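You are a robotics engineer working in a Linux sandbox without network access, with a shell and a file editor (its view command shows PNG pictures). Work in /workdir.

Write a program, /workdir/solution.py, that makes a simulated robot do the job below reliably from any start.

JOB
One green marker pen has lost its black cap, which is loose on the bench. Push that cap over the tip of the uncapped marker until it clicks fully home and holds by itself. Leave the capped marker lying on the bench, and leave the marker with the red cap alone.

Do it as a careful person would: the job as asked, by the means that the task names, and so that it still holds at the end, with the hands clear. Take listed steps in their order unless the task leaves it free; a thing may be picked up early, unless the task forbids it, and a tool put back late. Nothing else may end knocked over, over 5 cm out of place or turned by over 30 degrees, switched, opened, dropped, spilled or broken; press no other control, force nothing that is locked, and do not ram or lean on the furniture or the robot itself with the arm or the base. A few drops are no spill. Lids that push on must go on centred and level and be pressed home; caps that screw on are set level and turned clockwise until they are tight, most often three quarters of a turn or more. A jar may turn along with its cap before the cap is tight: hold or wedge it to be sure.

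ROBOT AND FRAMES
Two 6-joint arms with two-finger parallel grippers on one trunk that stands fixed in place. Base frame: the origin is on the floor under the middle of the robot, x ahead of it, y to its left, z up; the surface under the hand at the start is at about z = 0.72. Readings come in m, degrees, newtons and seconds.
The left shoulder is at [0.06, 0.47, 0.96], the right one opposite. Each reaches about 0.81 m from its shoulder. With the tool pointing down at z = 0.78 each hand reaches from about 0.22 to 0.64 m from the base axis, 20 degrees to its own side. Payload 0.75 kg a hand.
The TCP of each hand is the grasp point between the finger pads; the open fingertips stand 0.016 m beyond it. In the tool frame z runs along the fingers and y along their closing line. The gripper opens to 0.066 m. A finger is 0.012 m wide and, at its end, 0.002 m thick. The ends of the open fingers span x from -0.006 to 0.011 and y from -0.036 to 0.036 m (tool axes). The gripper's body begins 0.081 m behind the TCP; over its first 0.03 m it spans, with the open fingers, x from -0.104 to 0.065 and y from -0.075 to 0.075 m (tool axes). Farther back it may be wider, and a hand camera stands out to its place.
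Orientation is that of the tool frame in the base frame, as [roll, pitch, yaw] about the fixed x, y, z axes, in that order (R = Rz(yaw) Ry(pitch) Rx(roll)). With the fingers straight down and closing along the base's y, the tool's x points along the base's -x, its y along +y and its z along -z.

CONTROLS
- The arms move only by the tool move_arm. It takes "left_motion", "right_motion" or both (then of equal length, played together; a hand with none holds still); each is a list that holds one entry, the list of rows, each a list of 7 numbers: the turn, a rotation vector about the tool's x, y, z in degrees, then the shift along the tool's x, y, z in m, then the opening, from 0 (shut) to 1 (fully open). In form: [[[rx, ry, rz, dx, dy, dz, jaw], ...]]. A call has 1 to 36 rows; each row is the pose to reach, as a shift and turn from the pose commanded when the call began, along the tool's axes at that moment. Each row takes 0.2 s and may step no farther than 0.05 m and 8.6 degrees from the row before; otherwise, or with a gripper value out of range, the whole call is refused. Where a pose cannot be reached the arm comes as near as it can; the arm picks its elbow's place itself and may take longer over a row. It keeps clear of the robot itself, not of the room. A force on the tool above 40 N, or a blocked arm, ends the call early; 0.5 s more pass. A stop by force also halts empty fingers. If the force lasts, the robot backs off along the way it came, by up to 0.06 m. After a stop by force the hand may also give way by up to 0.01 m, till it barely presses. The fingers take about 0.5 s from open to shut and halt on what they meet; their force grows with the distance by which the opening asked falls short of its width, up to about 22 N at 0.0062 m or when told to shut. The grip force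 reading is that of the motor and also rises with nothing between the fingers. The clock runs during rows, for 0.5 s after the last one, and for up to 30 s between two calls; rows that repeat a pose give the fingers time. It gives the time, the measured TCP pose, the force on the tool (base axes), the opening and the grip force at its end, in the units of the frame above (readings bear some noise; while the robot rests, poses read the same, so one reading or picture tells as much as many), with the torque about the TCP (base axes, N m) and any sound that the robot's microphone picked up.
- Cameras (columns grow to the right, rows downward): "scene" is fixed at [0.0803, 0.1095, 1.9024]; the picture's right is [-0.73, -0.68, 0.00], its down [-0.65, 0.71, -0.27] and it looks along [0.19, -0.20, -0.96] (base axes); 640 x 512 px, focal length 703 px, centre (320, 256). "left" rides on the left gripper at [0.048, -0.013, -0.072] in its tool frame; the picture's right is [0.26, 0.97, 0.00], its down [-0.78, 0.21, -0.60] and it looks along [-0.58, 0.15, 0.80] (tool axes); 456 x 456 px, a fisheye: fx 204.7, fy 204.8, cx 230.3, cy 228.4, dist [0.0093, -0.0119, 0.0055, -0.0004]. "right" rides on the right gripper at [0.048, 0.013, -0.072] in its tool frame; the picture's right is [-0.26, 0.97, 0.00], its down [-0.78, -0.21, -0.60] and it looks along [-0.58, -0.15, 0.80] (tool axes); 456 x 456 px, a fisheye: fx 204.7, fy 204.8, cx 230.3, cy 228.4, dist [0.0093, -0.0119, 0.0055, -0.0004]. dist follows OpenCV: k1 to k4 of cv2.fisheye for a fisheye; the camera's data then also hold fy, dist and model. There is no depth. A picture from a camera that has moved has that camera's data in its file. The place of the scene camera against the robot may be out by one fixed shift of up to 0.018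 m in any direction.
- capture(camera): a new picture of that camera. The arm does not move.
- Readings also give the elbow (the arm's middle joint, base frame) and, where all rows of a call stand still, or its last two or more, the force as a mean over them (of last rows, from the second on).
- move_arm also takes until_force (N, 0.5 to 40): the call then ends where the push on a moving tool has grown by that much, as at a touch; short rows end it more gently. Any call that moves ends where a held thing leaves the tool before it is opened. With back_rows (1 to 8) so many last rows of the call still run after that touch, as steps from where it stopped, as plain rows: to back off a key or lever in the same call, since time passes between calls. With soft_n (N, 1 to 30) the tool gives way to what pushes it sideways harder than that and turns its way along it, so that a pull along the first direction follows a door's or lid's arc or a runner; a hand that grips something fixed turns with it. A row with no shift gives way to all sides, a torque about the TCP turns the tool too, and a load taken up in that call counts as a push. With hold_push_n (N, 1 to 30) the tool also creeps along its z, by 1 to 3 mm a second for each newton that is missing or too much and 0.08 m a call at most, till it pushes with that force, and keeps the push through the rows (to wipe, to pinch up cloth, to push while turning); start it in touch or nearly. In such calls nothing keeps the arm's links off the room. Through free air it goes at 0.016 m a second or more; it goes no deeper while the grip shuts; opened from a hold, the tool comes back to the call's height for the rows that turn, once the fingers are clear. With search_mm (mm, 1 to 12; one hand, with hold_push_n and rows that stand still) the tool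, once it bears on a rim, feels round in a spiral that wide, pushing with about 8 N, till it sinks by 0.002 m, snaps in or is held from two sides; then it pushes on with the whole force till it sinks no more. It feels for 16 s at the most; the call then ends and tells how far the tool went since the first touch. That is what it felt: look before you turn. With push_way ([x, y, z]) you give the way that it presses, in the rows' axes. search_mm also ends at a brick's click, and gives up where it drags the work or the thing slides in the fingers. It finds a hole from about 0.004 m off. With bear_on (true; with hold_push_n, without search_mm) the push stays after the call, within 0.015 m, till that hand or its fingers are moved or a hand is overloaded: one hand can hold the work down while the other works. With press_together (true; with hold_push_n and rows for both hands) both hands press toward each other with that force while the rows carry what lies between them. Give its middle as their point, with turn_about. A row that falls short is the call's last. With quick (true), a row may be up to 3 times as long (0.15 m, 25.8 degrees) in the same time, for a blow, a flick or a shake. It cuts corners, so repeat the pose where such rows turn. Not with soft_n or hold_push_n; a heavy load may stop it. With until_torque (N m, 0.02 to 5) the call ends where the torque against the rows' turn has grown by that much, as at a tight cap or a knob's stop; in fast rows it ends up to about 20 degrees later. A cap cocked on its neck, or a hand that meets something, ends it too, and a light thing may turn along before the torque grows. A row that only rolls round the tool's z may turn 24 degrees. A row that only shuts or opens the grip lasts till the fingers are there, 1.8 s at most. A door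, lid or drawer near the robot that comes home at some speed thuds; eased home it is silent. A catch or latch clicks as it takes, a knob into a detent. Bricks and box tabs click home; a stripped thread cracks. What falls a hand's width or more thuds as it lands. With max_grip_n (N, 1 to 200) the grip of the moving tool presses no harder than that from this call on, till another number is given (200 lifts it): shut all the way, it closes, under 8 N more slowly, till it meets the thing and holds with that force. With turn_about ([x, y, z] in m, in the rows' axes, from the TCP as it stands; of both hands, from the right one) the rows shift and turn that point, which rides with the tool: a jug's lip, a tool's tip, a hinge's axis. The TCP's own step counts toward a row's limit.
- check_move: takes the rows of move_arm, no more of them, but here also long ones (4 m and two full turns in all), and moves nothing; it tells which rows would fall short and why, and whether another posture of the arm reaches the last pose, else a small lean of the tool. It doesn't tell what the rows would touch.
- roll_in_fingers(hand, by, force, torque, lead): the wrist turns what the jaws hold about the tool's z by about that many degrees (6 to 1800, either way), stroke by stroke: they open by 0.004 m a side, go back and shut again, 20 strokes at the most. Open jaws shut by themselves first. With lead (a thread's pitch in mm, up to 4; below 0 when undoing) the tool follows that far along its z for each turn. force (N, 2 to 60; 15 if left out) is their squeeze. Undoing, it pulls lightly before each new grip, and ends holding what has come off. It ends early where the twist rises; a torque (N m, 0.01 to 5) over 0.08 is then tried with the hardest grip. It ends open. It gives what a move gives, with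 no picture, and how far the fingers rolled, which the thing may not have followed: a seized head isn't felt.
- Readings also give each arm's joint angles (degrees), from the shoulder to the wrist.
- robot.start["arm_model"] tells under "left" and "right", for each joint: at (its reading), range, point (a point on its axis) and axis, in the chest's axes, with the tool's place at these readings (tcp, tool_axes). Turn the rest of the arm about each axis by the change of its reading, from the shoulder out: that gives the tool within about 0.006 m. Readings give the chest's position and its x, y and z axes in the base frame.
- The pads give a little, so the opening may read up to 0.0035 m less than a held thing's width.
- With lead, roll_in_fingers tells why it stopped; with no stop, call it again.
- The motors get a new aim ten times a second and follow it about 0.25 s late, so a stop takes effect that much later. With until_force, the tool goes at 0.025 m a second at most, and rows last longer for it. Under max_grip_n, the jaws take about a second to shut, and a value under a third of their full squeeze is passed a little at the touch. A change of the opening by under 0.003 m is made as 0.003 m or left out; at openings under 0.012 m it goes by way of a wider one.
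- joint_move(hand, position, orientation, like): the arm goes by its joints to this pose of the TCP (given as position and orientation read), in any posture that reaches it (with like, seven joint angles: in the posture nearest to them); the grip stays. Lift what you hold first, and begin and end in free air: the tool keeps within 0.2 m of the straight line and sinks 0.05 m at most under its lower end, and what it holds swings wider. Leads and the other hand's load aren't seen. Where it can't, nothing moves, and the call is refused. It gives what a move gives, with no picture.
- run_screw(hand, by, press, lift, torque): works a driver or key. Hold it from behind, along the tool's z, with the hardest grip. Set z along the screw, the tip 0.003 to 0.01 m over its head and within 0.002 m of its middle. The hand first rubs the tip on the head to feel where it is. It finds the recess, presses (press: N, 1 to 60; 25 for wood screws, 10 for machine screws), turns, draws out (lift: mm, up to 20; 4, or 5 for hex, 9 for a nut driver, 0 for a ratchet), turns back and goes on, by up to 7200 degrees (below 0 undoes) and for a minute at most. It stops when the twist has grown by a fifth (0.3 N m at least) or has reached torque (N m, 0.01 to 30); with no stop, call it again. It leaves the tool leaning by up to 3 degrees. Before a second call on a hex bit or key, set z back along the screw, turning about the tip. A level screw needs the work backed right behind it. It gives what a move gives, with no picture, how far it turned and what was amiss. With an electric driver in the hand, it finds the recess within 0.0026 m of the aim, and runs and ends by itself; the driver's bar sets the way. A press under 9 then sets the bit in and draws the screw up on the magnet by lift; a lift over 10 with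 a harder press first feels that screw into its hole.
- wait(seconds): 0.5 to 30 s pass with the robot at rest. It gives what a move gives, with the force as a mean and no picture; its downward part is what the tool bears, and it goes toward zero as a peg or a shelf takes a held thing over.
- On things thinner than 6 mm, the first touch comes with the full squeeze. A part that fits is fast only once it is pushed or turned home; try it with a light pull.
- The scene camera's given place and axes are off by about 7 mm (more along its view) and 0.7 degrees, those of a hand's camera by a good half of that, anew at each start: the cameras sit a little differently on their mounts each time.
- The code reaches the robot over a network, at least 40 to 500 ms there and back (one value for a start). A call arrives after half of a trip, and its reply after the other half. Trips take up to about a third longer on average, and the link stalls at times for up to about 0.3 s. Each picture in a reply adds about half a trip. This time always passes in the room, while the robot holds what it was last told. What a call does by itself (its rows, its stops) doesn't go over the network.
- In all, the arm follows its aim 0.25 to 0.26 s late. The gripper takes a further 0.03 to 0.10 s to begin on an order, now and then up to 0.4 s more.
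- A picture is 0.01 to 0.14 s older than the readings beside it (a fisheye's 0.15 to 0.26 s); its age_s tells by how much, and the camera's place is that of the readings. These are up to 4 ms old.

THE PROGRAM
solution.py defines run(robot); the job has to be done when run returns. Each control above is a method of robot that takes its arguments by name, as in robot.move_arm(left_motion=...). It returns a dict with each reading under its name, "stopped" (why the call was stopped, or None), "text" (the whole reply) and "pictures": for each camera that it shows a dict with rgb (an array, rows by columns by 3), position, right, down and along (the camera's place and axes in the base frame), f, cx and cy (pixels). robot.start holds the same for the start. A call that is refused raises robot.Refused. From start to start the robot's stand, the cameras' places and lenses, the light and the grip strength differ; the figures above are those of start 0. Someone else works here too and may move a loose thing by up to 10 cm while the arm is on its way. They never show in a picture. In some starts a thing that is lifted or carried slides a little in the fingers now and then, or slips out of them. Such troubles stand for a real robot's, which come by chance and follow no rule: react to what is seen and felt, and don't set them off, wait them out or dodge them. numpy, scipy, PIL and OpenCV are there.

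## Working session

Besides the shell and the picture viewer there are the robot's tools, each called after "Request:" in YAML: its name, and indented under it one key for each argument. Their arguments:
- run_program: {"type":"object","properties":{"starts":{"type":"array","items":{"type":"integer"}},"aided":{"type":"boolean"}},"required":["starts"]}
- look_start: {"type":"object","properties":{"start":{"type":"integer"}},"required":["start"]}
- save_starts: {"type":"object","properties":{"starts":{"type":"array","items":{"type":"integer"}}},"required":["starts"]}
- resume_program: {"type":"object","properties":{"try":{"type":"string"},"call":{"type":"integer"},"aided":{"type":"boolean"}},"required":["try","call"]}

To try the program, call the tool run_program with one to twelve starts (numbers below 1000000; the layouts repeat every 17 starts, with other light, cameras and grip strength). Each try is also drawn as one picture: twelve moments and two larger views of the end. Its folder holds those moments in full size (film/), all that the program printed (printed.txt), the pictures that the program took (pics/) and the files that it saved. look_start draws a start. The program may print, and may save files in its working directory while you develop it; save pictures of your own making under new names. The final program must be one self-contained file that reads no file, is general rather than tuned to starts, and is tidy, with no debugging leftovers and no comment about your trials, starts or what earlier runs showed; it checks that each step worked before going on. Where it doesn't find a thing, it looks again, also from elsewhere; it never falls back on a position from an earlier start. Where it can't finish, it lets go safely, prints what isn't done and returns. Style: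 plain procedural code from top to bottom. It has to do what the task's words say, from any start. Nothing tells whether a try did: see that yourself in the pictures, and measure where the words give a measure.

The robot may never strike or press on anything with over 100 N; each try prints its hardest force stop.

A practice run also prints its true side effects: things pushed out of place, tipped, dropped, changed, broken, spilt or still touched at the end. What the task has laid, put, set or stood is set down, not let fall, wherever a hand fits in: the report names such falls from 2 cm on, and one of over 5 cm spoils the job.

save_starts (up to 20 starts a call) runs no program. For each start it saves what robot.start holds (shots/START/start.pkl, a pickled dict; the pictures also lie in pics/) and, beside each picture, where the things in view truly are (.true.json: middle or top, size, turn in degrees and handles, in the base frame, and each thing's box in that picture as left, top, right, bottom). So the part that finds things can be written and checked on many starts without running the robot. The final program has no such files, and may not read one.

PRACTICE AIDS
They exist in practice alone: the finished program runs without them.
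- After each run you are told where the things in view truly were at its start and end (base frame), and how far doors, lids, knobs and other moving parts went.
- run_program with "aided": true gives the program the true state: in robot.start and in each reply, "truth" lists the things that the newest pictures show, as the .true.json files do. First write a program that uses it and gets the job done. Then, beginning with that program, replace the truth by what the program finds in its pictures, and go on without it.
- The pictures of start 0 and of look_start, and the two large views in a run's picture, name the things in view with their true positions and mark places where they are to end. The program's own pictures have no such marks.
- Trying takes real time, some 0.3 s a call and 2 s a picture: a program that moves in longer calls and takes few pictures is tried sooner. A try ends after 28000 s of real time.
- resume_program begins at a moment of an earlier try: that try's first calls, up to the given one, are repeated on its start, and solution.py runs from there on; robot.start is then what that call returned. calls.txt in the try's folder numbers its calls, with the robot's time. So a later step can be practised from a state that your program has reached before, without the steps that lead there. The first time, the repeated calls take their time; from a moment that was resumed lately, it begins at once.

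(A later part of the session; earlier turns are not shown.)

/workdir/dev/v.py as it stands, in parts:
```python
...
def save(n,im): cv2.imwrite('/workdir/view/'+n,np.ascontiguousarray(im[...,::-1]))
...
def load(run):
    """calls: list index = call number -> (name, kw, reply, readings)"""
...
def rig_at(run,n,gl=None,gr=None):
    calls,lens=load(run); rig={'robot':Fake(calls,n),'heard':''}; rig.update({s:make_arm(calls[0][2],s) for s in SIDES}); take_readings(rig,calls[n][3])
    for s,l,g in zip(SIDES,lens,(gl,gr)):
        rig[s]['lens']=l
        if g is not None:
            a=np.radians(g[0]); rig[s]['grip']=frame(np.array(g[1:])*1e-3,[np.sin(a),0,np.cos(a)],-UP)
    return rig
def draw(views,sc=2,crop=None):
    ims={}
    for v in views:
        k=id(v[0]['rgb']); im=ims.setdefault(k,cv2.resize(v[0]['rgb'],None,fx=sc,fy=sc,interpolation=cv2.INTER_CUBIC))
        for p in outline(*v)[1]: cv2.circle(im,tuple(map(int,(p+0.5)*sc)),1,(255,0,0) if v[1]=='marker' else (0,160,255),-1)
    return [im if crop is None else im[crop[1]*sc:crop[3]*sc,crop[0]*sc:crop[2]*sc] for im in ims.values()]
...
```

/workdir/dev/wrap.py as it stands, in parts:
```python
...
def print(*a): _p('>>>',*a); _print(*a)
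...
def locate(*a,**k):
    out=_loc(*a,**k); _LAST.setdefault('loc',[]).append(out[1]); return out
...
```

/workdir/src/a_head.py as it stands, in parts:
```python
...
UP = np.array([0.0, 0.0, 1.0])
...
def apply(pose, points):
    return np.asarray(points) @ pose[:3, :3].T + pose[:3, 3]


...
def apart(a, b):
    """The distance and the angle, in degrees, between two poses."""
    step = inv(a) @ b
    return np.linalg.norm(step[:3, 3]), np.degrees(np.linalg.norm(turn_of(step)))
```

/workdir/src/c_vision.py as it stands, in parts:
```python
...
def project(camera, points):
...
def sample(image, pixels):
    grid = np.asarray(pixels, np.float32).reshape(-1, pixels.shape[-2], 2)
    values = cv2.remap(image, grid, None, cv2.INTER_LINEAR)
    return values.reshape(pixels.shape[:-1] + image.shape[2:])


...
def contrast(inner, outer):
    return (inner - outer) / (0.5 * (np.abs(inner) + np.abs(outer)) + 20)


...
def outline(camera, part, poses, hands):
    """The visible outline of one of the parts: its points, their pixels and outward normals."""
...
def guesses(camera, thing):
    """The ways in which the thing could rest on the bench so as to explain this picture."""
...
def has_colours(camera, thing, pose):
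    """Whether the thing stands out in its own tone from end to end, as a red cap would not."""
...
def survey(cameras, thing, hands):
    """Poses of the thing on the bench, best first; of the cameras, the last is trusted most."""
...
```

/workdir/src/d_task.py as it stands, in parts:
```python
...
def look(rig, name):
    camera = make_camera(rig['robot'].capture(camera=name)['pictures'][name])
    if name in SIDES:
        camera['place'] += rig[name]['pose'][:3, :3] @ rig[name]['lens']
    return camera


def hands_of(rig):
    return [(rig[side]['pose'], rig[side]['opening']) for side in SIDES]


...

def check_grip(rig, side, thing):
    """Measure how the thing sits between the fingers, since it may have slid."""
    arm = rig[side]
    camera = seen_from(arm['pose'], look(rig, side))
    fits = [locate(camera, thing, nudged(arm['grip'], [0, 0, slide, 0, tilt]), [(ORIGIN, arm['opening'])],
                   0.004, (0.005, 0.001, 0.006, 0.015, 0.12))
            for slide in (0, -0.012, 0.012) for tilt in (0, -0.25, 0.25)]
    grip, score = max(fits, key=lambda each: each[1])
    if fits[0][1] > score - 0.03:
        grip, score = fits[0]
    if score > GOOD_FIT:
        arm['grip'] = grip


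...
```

```bash
cd /workdir && for s in 100 103; do echo == $s; grep -E "survey|>>>|take|lay|calib" runs/016_start$s/trace.txt | cut -c1-200; done; for d in runs/016*; do echo -n "$d "; grep -cE "snap" $d/trace.txt | tr '\n' ' '; grep -E "survey marker" $d/trace.txt | head -2 | sed -E 's/.*marker //' | tr '\n' ' '; echo; done
```

```text
== 100
  4.1 #3 calibrate [-2.3, 2.3, 2.1]
  4.1 #4 calibrate [-5.9, -4.7, 5.5]
  4.1 #6 survey cap [(1.57, [0.339, -0.142, 0.729], [0.0, 0.0, -1.0])]
 13.0 #9 survey cap [(1.61, [0.349, -0.132, 0.722], [0.0, 0.0, -1.0])]
 24.6 #18 take right [0.348, -0.128, 0.719] [0.038, -0.003, -0.999]
 30.3 #21 survey marker [(1.71, [0.36, 0.138, 0.736], [0.1, 1.0, 0.1]), (1.32, [0.35, 0.067, 0.731], [-0.2, -1.0, -0.0])]
 37.3 #24 survey marker [(1.04, [0.548, -0.307, 0.743], [1.0, -0.3, -0.0]), (0.97, [0.481, -0.285, 0.745], [-1.0, 0.2, -0.0])]
 37.3 >>> Trouble: the marker lies out of reach.
 46.1 #29 survey marker [(1.68, [0.36, 0.14, 0.74], [0.1, 1.0, 0.1]), (1.34, [0.35, 0.069, 0.734], [-0.1, -1.0, -0.1])]
 53.3 #32 survey marker [(1.0, [0.363, 0.137, 0.73], [0.2, 1.0, 0.0]), (0.65, [0.35, 0.068, 0.731], [-0.2, -1.0, 0.1])]
 65.2 #42 take left [0.361, 0.137, 0.731] [0.174, 0.984, 0.024]
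124.5 #77 lay capped
124.5 #79 survey capped [(0.75, [0.365, 0.134, 0.728], [0.2, 1.0, -0.0])]
132.2 >>> The cap is on and the marker lies on the bench.
== 103
  4.1 #3 calibrate [-1.0, -0.7, -1.3]
  4.1 #4 calibrate [2.6, -2.1, 1.5]
  4.1 #6 survey cap [(1.56, [0.348, -0.098, 0.723], [0.1, 0.0, -1.0])]
 12.1 #9 survey cap [(1.56, [0.35, -0.089, 0.718], [0.0, -0.0, -1.0])]
 25.9 #21 take right [0.347, -0.085, 0.714] [0.041, -0.134, -0.99]
 31.6 #24 survey marker [(1.56, [0.366, 0.193, 0.73], [0.2, 1.0, 0.1]), (1.22, [0.354, 0.125, 0.729], [-0.2, -1.0, -0.0])]
 38.9 #27 survey marker [(1.37, [0.566, -0.271, 0.72], [1.0, -0.3, -0.0]), (1.13, [0.369, 0.193, 0.731], [0.2, 1.0, 0.0])]
 38.9 >>> Trouble: the marker lies out of reach.
 47.7 #32 survey marker [(1.57, [0.366, 0.193, 0.73], [0.2, 1.0, 0.1]), (1.25, [0.355, 0.125, 0.728], [-0.2, -1.0, -0.0])]
 54.8 #35 survey marker [(1.22, [0.562, -0.264, 0.73], [0.9, -0.3, -0.2]), (0.98, [0.368, 0.193, 0.731], [0.2, 1.0, 0.0])]
 54.8 >>> Trouble: the marker lies out of reach.
 63.6 #40 survey marker [(1.59, [0.366, 0.193, 0.73], [0.1, 1.0, 0.1]), (1.24, [0.355, 0.125, 0.728], [-0.2, -1.0, -0.0])]
 70.5 #43 survey marker [(1.27, [0.567, -0.275, 0.729], [1.0, -0.1, -0.0]), (1.07, [0.369, 0.193, 0.731], [0.2, 1.0, 0.0])]
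 70.5 >>> Trouble: the marker lies out of reach.
 79.3 #48 survey marker [(1.57, [0.366, 0.193, 0.729], [0.2, 1.0, 0.1]), (1.23, [0.355, 0.125, 0.728], [-0.2, -1.0, -0.0])]
 86.4 #51 survey marker [(1.03, [0.561, -0.264, 0.73], [0.9, -0.3, -0.2]), (1.02, [0.368, 0.193, 0.731], [0.2, 1.0, 0.0])]
 86.4 >>> Trouble: the marker lies out of reach.
 96.7 #56 survey marker [(1.56, [0.366, 0.193, 0.73], [0.2, 1.0, 0.1]), (1.21, [0.354, 0.121, 0.728], [-0.2, -1.0, -0.0])]
103.6 #59 survey marker [(1.12, [0.368, 0.193, 0.731], [0.2, 1.0, 0.0]), (0.9, [0.56, -0.263, 0.731], [1.0, -0.2, -0.1])]
116.2 #71 take left [0.369, 0.189, 0.734] [0.17, 0.985, 0.036]
182.3 #114 lay capped
182.3 #116 survey capped [(0.79, [0.372, 0.19, 0.732], [0.2, 1.0, -0.0])]
191.2 >>> The cap is on and the marker lies on the bench.
runs/016_start100 1 [(1.71, [0.36, 0.138, 0.736], [0.1, 1.0, 0.1]), (1.32, [0.35, 0.067, 0.731], [-0.2, -1.0, -0.0])] [(1.04, [0.548, -0.307, 0.743], [1.0, -0.3, -0.0]), (0.97, [0.481, -0.285, 0.745], [-1.0, 0.2, -0.0])] 
runs/016_start101 1 [(1.58, [0.354, 0.129, 0.742], [0.1, 1.0, 0.0]), (1.28, [0.348, 0.059, 0.74], [-0.1, -1.0, -0.0])] [(1.1, [0.35, 0.139, 0.721], [0.1, 1.0, -0.0]), (0.94, [0.341, 0.069, 0.725], [-0.1, -1.0, 0.1])] 
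runs/016_start102 1 [(1.87, [0.37, 0.082, 0.728], [0.1, 1.0, 0.1]), (1.5, [0.359, 0.01, 0.725], [-0.2, -1.0, -0.0])] [(1.79, [0.365, 0.082, 0.728], [0.2, 1.0, 0.0]), (1.26, [0.354, 0.014, 0.731], [-0.2, -1.0, 0.1])] 
runs/016_start103 1 [(1.56, [0.366, 0.193, 0.73], [0.2, 1.0, 0.1]), (1.22, [0.354, 0.125, 0.729], [-0.2, -1.0, -0.0])] [(1.37, [0.566, -0.271, 0.72], [1.0, -0.3, -0.0]), (1.13, [0.369, 0.193, 0.731], [0.2, 1.0, 0.0])] 
runs/016_start104 1 [(1.71, [0.367, 0.132, 0.722], [0.1, 1.0, -0.0]), (1.31, [0.359, 0.063, 0.728], [-0.1, -1.0, 0.1])] [(1.08, [0.356, 0.141, 0.727], [0.1, 1.0, -0.0]), (0.86, [0.566, -0.301, 0.73], [0.9, -0.2, -0.3])] 
runs/016_start105 1 [(1.83, [0.367, 0.088, 0.723], [0.1, 1.0, 0.0]), (1.33, [0.357, 0.019, 0.723], [-0.1, -1.0, -0.0])] [(1.2, [0.365, 0.095, 0.73], [0.1, 1.0, 0.0]), (0.76, [0.356, 0.027, 0.728], [-0.1, -1.0, 0.0])] 
runs/016_start106 1 [(1.76, [0.363, 0.178, 0.732], [0.1, 1.0, -0.0]), (1.23, [0.352, 0.11, 0.736], [-0.2, -1.0, 0.0])] [(1.64, [0.357, 0.183, 0.725], [0.2, 1.0, -0.0]), (1.16, [0.346, 0.113, 0.728], [-0.2, -1.0, 0.0])] 
runs/016_start107 1 [(1.27, [0.351, 0.132, 0.737], [0.2, 1.0, 0.1]), (0.96, [0.379, 0.149, 0.738], [0.2, 1.0, -0.1])] [(0.87, [0.358, 0.136, 0.727], [0.2, 1.0, 0.0]), (0.57, [0.343, 0.067, 0.727], [-0.2, -1.0, -0.0])] 
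runs/016_start108 1 [(1.65, [0.382, 0.085, 0.738], [-0.0, 1.0, 0.0]), (1.04, [0.344, 0.013, 0.734], [-0.1, -1.0, -0.0])] [(1.32, [0.359, 0.082, 0.729], [0.0, 1.0, 0.0]), (1.1, [0.356, 0.012, 0.734], [-0.0, -1.0, 0.0])] 
runs/016_start109 1 [(1.46, [0.361, 0.191, 0.728], [0.0, 1.0, -0.0]), (1.03, [0.346, 0.137, 0.73], [-0.2, -1.0, 0.1])] [(1.11, [0.354, 0.195, 0.728], [0.0, 1.0, -0.0]), (0.95, [0.616, -0.213, 0.742], [1.0, 0.0, 0.0])] 
runs/016_start110 1 [(1.81, [0.367, 0.146, 0.722], [0.2, 1.0, 0.1]), (1.28, [0.353, 0.077, 0.719], [-0.2, -1.0, -0.0])] [(0.88, [0.372, 0.142, 0.734], [0.2, 1.0, 0.1])] 
runs/016_start111 1 [(1.67, [0.358, 0.08, 0.728], [0.1, 1.0, -0.0]), (1.38, [0.348, 0.009, 0.729], [-0.1, -1.0, 0.1])] [(0.93, [0.359, 0.094, 0.728], [0.2, 1.0, -0.0]), (0.83, [0.458, -0.351, 0.753], [-1.0, 0.1, 0.0])] 
```

```bash
cd /workdir && cat > /tmp/c2.py <<'E'
exec(open('dev/v.py').read())
rows=[]
for run,n in (('016_start103',26),('016_start100',23)):
    rig=rig_at(run,n); cams=[look(rig,'scene'),look(rig,'left')]; H=hands_of(rig)
    vs=[[],[]]
    for gi,guess in enumerate([p for c in cams for p in guesses(c,'marker')]):
        out=[]
        for k,c in enumerate(cams):
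            pose,s=locate(c,'marker',guess,H,0.025); col=has_colours(c,'marker',pose)
            out.append((round(s,2),col,len(outline(*LAST['after'][0])[0])))
            if col and s>0.5: vs[k]+=LAST['after']
        print(gi,guess[:3,3],guess[:2,2],out)
    ims=[(draw(v,2)[0] if v else cv2.resize(c['rgb'],None,fx=2,fy=2)) for v,c in zip(vs,cams)]
    ims[0]=ims[0][100:100+912,300:1280]
    rows.append(np.hstack(ims))
save('c2.png',cv2.resize(np.vstack(rows),None,fx=.8,fy=.8,interpolation=cv2.INTER_AREA))
E
python /tmp/c2.py
```

```text
0 [ 0.562 -0.264  0.73 ] [ 0.985 -0.174] [(np.float64(0.74), True, 120), (np.float64(0.62), True, 120)]
1 [ 0.489 -0.251  0.73 ] [-0.985  0.174] [(np.float64(0.6), False, 115), (np.float64(0.67), True, 119)]
2 [ 0.414 -0.363  0.73 ] [ 0.5   -0.866] [(np.float64(0.2), True, 103), (np.float64(0.26), False, 118)]
3 [ 0.377 -0.299  0.73 ] [-0.5    0.866] [(np.float64(0.28), True, 108), (np.float64(0.27), False, 119)]
4 [ 0.511 -0.256  0.73 ] [ 0.766 -0.643] [(np.float64(0.09), False, 120), (np.float64(0.47), True, 122)]
5 [ 0.454 -0.209  0.73 ] [-0.766  0.643] [(np.float64(0.1), False, 115), (np.float64(0.51), True, 119)]
6 [ 0.548 -0.248  0.73 ] [ 0.94  -0.342] [(np.float64(0.56), False, 120), (np.float64(0.65), True, 120)]
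7 [ 0.479 -0.223  0.73 ] [-0.94   0.342] [(np.float64(0.59), False, 121), (np.float64(0.67), True, 119)]
8 [0.357 0.125 0.73 ] [-0.174 -0.985] [(np.float64(0.18), False, 113), (np.float64(0.61), True, 119)]
9 [0.37  0.198 0.73 ] [0.174 0.985] [(np.float64(0.21), True, 115), (np.float64(0.94), True, 119)]
10 [ 0.435 -0.236  0.73 ] [-0.985 -0.174] [(np.float64(0.04), False, 121), (np.float64(0.54), True, 119)]
11 [ 0.508 -0.223  0.73 ] [0.985 0.174] [(np.float64(0.08), False, 120), (np.float64(0.56), True, 119)]
0 [ 0.51  -0.301  0.73 ] [ 0.866 -0.5  ] [(np.float64(0.15), False, 116), (np.float64(0.35), True, 122)]
1 [ 0.446 -0.264  0.73 ] [-0.866  0.5  ] [(np.float64(0.14), False, 123), (np.float64(0.39), True, 117)]
2 [ 0.443 -0.352  0.73 ] [-0.643 -0.766] [(np.float64(0.22), True, 117), (np.float64(0.26), False, 120)]
3 [ 0.49  -0.295  0.73 ] [0.643 0.766] [(np.float64(0.17), True, 117), (np.float64(0.34), True, 117)]
4 [ 0.417 -0.386  0.73 ] [ 0.766 -0.643] [(np.float64(0.29), False, 78), (np.float64(0.38), False, 48)]
5 [ 0.361 -0.339  0.73 ] [-0.766  0.643] [(np.float64(0.29), False, 78), (np.float64(0.72), False, 45)]
6 [0.352 0.069 0.73 ] [-0.174 -0.985] [(np.float64(0.19), False, 119), (np.float64(0.59), True, 119)]
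7 [0.364 0.142 0.73 ] [0.174 0.985] [(np.float64(0.2), False, 120), (np.float64(0.85), True, 119)]
8 [ 0.542 -0.325  0.73 ] [ 0.94  -0.342] [(np.float64(0.79), False, 79), (np.float64(0.66), True, 118)]
9 [ 0.472 -0.3    0.73 ] [-0.94   0.342] [(np.float64(0.65), False, 79), (np.float64(0.64), True, 117)]
10 [0.367 0.128 0.73 ] [ 0.342 -0.94 ] [(np.float64(0.18), False, 119), (np.float64(0.1), False, 119)]
11 [0.342 0.198 0.73 ] [-0.342  0.94 ] [(np.float64(0.16), False, 118), (np.float64(0.07), False, 117)]
```

View /workdir/view/c2.png

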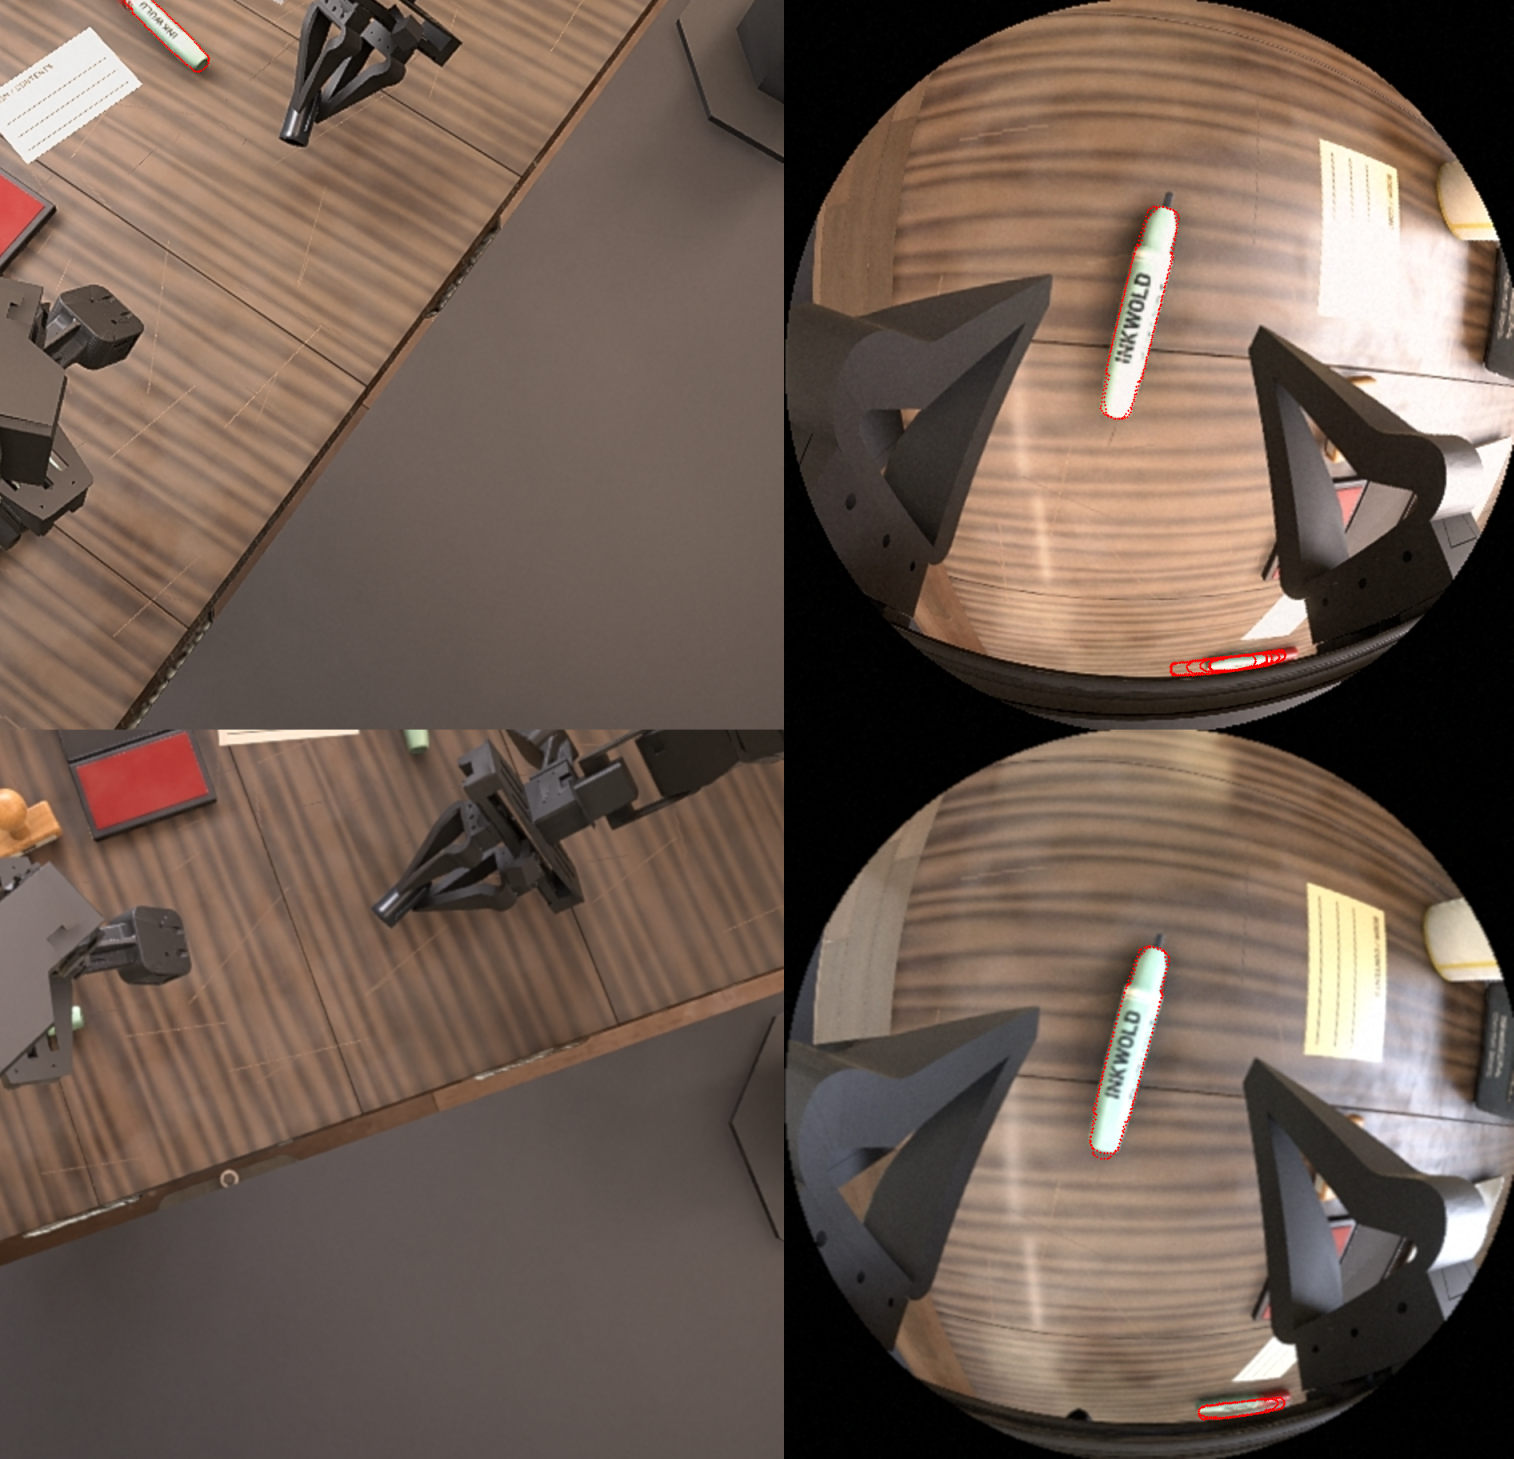

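```bash
cd /workdir && for d in runs/016*; do echo -n "${d: -3} "; grep -E "check_grip" $d/trace.txt | sed -E 's/^ *[0-9.]+ #[0-9]+ //; s/check_grip //; s/ang //; s/ at//; s/, /,/g' | tr '\n' ';' | cut -c1-420; echo; done; grep -E "measure_pair|push" runs/016_start110/trace.txt runs/016_start111/trace.txt -h | cut -c1-170
```

```text
100 cap 27 [9.6,0.7,37.4] 0.58;marker 69 [30.6,-1.3,20.6] 0.75;marker 71 [28.3,-0.2,22.5] 0.77;cap 31 [10.4,-0.7,39.6] 0.85;capped 70 [29.8,-1.1,24.3] 0.66;capped 70 [29.7,-0.8,24.7] 0.65;

101 cap 26 [10.6,-1.0,37.7] 0.76;marker 69 [34.9,-0.8,21.0] 0.68;marker 69 [34.6,-1.1,20.6] 0.78;cap 30 [10.2,0.2,39.9] 0.81;capped 70 [33.8,-1.1,21.7] 0.64;capped 67 [35.7,-0.8,23.4] 0.64;

102 cap 27 [11.8,-1.1,36.3] 0.86;marker 82 [33.6,0.2,11.1] 0.86;marker 82 [33.0,-0.5,11.5] 0.88;cap 29 [10.4,0.9,37.7] 0.80;capped 82 [33.8,-0.1,13.1] 0.74;capped 81 [33.7,0.1,12.2] 0.69;

103 cap 37 [12.0,-0.5,35.8] 0.85;marker 69 [33.6,0.2,19.4] 0.79;marker 69 [33.6,-0.6,19.6] 0.87;cap 34 [11.5,0.5,36.7] 0.73;capped 69 [33.6,-0.3,19.9] 0.65;capped 67 [35.0,0.1,21.6] 0.65;

104 cap 26 [11.1,-0.8,34.5] 0.82;marker 70 [33.0,-0.8,20.7] 0.78;marker 69 [32.4,-0.7,21.7] 0.84;cap 30 [11.4,-0.2,37.3] 0.86;capped 68 [33.8,-0.6,22.4] 0.69;capped 68 [33.3,-0.8,22.0] 0.64;

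105 cap 35 [8.7,-1.1,36.7] 0.79;marker 82 [34.4,0.1,17.0] 0.88;marker 81 [34.7,0.0,17.6] 0.88;cap 34 [7.3,-0.1,37.5] 0.75;capped 81 [35.3,0.0,18.4] 0.78;capped 79 [36.1,0.0,18.8] 0.73;

106 cap 30 [11.4,0.0,36.8] 0.84;marker 71 [35.0,-0.4,19.0] 0.78;marker 71 [33.2,0.4,24.1] 0.83;cap 31 [11.3,-0.1,37.5] 0.90;capped 66 [33.6,0.0,28.3] 0.73;capped 65 [33.8,0.2,28.9] 0.73;

107 cap 28 [12.2,0.8,37.8] 0.84;marker 70 [32.2,0.4,19.8] 0.69;marker 70 [31.6,0.4,23.5] 0.87;cap 31 [12.1,0.7,38.9] 0.86;capped 70 [31.6,0.2,22.8] 0.48;capped 65 [26.0,0.3,27.1] 0.55;

108 cap 27 [12.0,-0.6,36.6] 0.83;marker 81 [35.2,0.1,12.4] 0.73;marker 82 [35.4,-0.9,12.3] 0.85;cap 30 [12.6,0.3,37.8] 0.83;capped 83 [33.5,-0.3,12.4] 0.59;capped 83 [33.2,0.0,12.4] 0.53;

109 cap 28 [10.2,-0.9,36.5] 0.79;marker 70 [32.5,0.5,19.1] 0.77;marker 71 [32.1,-0.9,20.8] 0.88;cap 30 [10.1,0.9,38.2] 0.81;capped 65 [30.6,0.2,27.0] 0.72;capped 65 [31.0,0.2,27.8] 0.73;

110 cap 30 [9.5,-0.7,35.4] 0.85;marker 70 [32.7,-1.2,19.1] 0.80;marker 70 [30.5,0.1,20.7] 0.78;cap 31 [11.2,-0.6,36.5] 0.93;capped 68 [29.8,-1.2,23.4] 0.70;capped 66 [30.8,-0.9,25.2] 0.71;

111 cap 28 [10.5,-0.5,35.9] 0.85;marker 69 [36.2,0.7,20.0] 0.73;marker 70 [35.5,0.5,22.3] 0.86;cap 31 [10.1,0.0,37.6] 0.84;capped 70 [35.7,0.5,21.6] 0.45;capped 65 [33.7,0.9,27.1] 0.56;

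 59.9 #45 measure_pair off [9.9, 24.5, 48.2] [5.0, 1.4] sh [0.79, 0.91, 0.72, 0.72, 13.0] | ang 70 at [30.4, 0.1, 21.0] | ang 28 at [10.7, -0.5, 36.4]
 63.9 #49 measure_pair off [-5.1, 0.0, 41.4] [0.4, 0.5] sh [0.75, 0.77, 0.84, 0.78, 1.0] | ang 70 at [30.5, 0.2, 20.3] | ang 28 at [10.4, -0.8, 35.7]
 66.0 #53 measure_pair off [-1.5, 0.2, 43.3] [0.7, 0.0] sh [0.75, 0.71, 0.82, 0.77, 1.0] | ang 71 at [30.5, 0.2, 20.0] | ang 27 at [10.8, -1.4, 36.0]
 68.2 #57 measure_pair off [-2.0, 1.4, 33.1] [-1.0, -0.3] sh [0.74, 0.82, 0.84, 0.77, 1.0] | ang 70 at [30.5, 0.5, 20.4] | ang 28 at [11.6, -0.7, 35.6]
 70.1 #61 measure_pair off [0.2, 0.1, 34.6] [0.5, 0.1] sh [0.72, 0.81, 0.89, 0.77, 1.0] | ang 70 at [30.4, 0.6, 20.5] | ang 27 at [11.7, -0.6, 35.3]
 71.5 #64 measure_pair off [-1.3, -1.5, 24.1] [-0.2, 0.2] sh [0.77, 0.86, 0.85, 0.74, 1.0] | ang 69 at [30.4, 0.4, 20.9] | ang 27 at [11.3, -0.8, 35.3]
 73.4 #68 measure_pair off [0.5, -1.2, 22.2] [0.2, 0.3] sh [0.78, 0.82, 0.83, 0.76, 1.0] | ang 69 at [30.5, 0.5, 21.2] | ang 28 at [11.2, -0.4, 35.4]
 75.5 #72 measure_pair off [-0.8, 0.4, 15.4] [0.4, 0.1] sh [0.75, 0.85, 0.81, 0.74, 1.0] | ang 70 at [30.5, 0.2, 20.2] | ang 27 at [11.5, -0.9, 35.2]
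 80.7 #75 push 14 depth 11.2
 82.2 #76 push -6 depth 11.4
 67.6 #44 measure_pair off [-18.7, -22.8, 59.6] [-4.1, 0.8] sh [0.86, 0.81, 0.86, 0.0, 13.0] | ang 70 at [35.5, 0.5, 22.0] | ang 32 at [10.1, 0.3, 37.6]
 73.3 #48 measure_pair off [6.3, -1.3, 53.6] [4.1, -2.1] sh [0.83, 0.88, 0.76, 0.83, 13.0] | ang 71 at [35.4, 0.6, 21.5] | ang 29 at [10.6, -0.7, 37.3]
 76.1 #51 measure_pair off [-1.4, 0.6, 42.1] [0.1, -0.2] sh [0.84, 0.84, 0.78, 0.84, 1.0] | ang 70 at [35.4, 0.7, 21.6] | ang 30 at [10.5, 0.2, 37.1]
 78.1 #54 measure_pair off [0.0, 0.6, 34.5] [-0.9, 0.3] sh [0.81, 0.77, 0.81, 0.8, 1.0] | ang 70 at [35.4, 0.7, 22.2] | ang 30 at [10.9, 0.3, 36.6]
 81.2 #58 measure_pair off [-0.6, 3.7, 22.7] [-0.1, -0.3] sh [0.84, 0.87, 0.83, 0.8, 1.0] | ang 70 at [35.9, 0.4, 21.8] | ang 30 at [10.7, -0.1, 36.7]
 83.7 #62 measure_pair off [-0.7, 3.5, 23.6] [-0.0, 0.1] sh [0.87, 0.87, 0.79, 0.75, 1.0] | ang 70 at [35.7, 0.3, 21.5] | ang 30 at [10.1, -1.1, 36.8]
 86.5 #66 measure_pair off [-1.5, 0.6, 23.5] [0.1, 0.5] sh [0.83, 0.87, 0.79, 0.74, 1.0] | ang 70 at [35.5, 0.6, 21.8] | ang 30 at [10.6, -0.1, 37.0]
 89.5 #70 measure_pair off [-0.1, 0.6, 14.3] [-0.2, 0.4] sh [0.82, 0.84, 0.74, 0.75, 1.0] | ang 70 at [35.7, 0.5, 21.6] | ang 30 at [10.5, -0.2, 36.8]
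 95.3 #73 push 14 depth -15.0
 96.8 #74 push -6 depth -15.3
```

```bash
cd /workdir && nproc && cat > dev/surveys.py <<'E'
import sys,glob,os
exec(open('/workdir/dev/v.py').read())
from multiprocessing import Pool
def items(run):
    out=[]
    for l in open(f'/workdir/runs/{run}/trace.txt'):
        m=re.search(r'#(\d+) survey (\w+)',l)
        if m: out.append((run,int(m[1]),m[2]))
    return out
def setting(run,n,thing):
    calls,lens=load(run); rig=rig_at(run,n-1); side=calls[n][1]['camera']
    return [look(rig,'scene'),look(rig,side)],hands_of(rig)
def one(it):
    cv2.setNumThreads(1)
    cams,H=setting(*it); t=time.process_time(); r=survey(cams,it[2],H); t=time.process_time()-t
    if not r: return it,None
    b=r[0]; flip=[s for s,p in r if apart(p,b[1])[0]<0.12 and p[:3,2]@b[1][:3,2]<0.5]; far=[(s,p) for s,p in r if apart(p,b[1])[0]>=0.12]
    return it,(b[0],b[1][:3,3],b[1][:3,2],flip[0] if flip else 0,far[0][0] if far else 0,far[0][1][:2,3] if far else '',t)
if __name__=='__main__':
    runs=[os.path.basename(d) for a in sys.argv[2:] for d in sorted(glob.glob(f'/workdir/runs/{a}*'))]
    its=[i for r in runs for i in items(r) if i[2] in sys.argv[1].split(',')]
    with Pool() as p:
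        for it,r in p.imap(one,its):
            print(*it,'NONE' if r is None else '%.2f %s %s flip %.2f far %.2f %s %.1fs'%(r[0],r[1],np.round(r[2],1),r[3]/r[0],r[4]/r[0],r[5],r[6]))
E
cat > /tmp/c3.py <<'E'
exec(open('dev/surveys.py').read().split("if __name__")[0])
from multiprocessing import Pool
def f(it):
    cv2.setNumThreads(1)
    cams,H=setting(*it); o=[]
    for g in [p for c in cams for p in guesses(c,'marker')]:
        for k,c in enumerate(cams):
            pose,s=locate(c,'marker',g,H,0.025)
            if s>0.5 and has_colours(c,'marker',pose):
                px=project(c,apply(pose,np.outer(np.arange(-0.13,0.06,0.005),UP)))
                v=sample(cv2.GaussianBlur(c['rgb'].astype(np.float32),(0,0),0.7),px)
                red=np.sort(contrast(v[:,0],v[:,1]))[::-1]
                o.append((pose[0,3]>0.44,k,round(s,2),round(float(red[2]),2)))
    return o
its=[i for d in sorted(glob.glob('runs/01[56]*')) for i in items(os.path.basename(d)) if i[2]=='marker']
with Pool() as p: R=np.array([x for o in p.map(f,its) for x in o],float)
for far in (0,1):
  for k in (0,1):
    m=R[(R[:,0]==far)&(R[:,1]==k)]; print('red marker' if far else 'bare',k,len(m),'redness pct',np.percentile(m[:,3],[0,5,25,50,75,95,100]),'score',np.percentile(m[:,2],[0,50,100]))
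E
time python /tmp/c3.py
```

```text
2
bare 0 101 redness pct [0.06 0.12 0.15 0.17 0.18 0.22 0.22] score [0.5  0.7  0.96]
bare 1 167 redness pct [0.06 0.13 0.15 0.18 0.2  0.22 0.24] score [0.51 0.71 0.95]
red marker 0 18 redness pct [0.28  0.28  0.283 0.29  0.503 0.69  0.69 ] score [0.52  0.705 0.74 ]
red marker 1 19 redness pct [0.09  0.099 0.145 0.34  0.52  0.571 0.58 ] score [0.5  0.57 0.76]
real	0m53.342s
user	1m38.690s
sys	0m4.470s
```

```bash
cd /workdir && cat > /tmp/c4.py <<'E'
exec(open('dev/surveys.py').read().split("if __name__")[0])
from multiprocessing import Pool
def f(it):
    cv2.setNumThreads(1)
    cams,H=setting(*it); o=[]
    for g in [p for c in cams for p in guesses(c,'marker')]:
        if g[0,3]<0.42 and g[1,3]>0: continue
        for k,c in enumerate(cams):
            pose,s=locate(c,'marker',g,H,0.025)
            if s>0.5 and has_colours(c,'marker',pose):
                px=project(c,apply(pose,np.outer(np.arange(-0.13,0.06,0.005),UP)))
                v=sample(cv2.GaussianBlur(c['rgb'].astype(np.float32),(0,0),0.7),px)
                red=np.sort(contrast(v[:,0],v[:,1]))[::-1]
                im=draw(LAST['after'],2)[0]; m=(project(c,apply(pose,-0.03*UP))*2).astype(int)
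                im=cv2.copyMakeBorder(im,110,110,110,110,0)[m[1]:m[1]+220,m[0]:m[0]+220].copy()
                cv2.putText(im,'%s %.2f r%.2f'%(it[0][9:],s,red[2]),(2,14),0,0.5,(255,255,0),1); cv2.putText(im,str(pose[:3,3]),(2,212),0,0.45,(255,255,0),1)
                o.append(im)
    return o
its=[i for d in sorted(glob.glob('runs/01[56]*')) for i in items(os.path.basename(d)) if i[2]=='marker']
with Pool() as p: R=[x for o in p.map(f,its) for x in o]
R+=[0*R[0]]*(-len(R)%8)
save('c4.png',np.vstack([np.hstack(R[i:i+8]) for i in range(0,len(R),8)]))
E
time python /tmp/c4.py
```

```text
real	0m45.445s
user	1m21.138s
sys	0m4.356s
```

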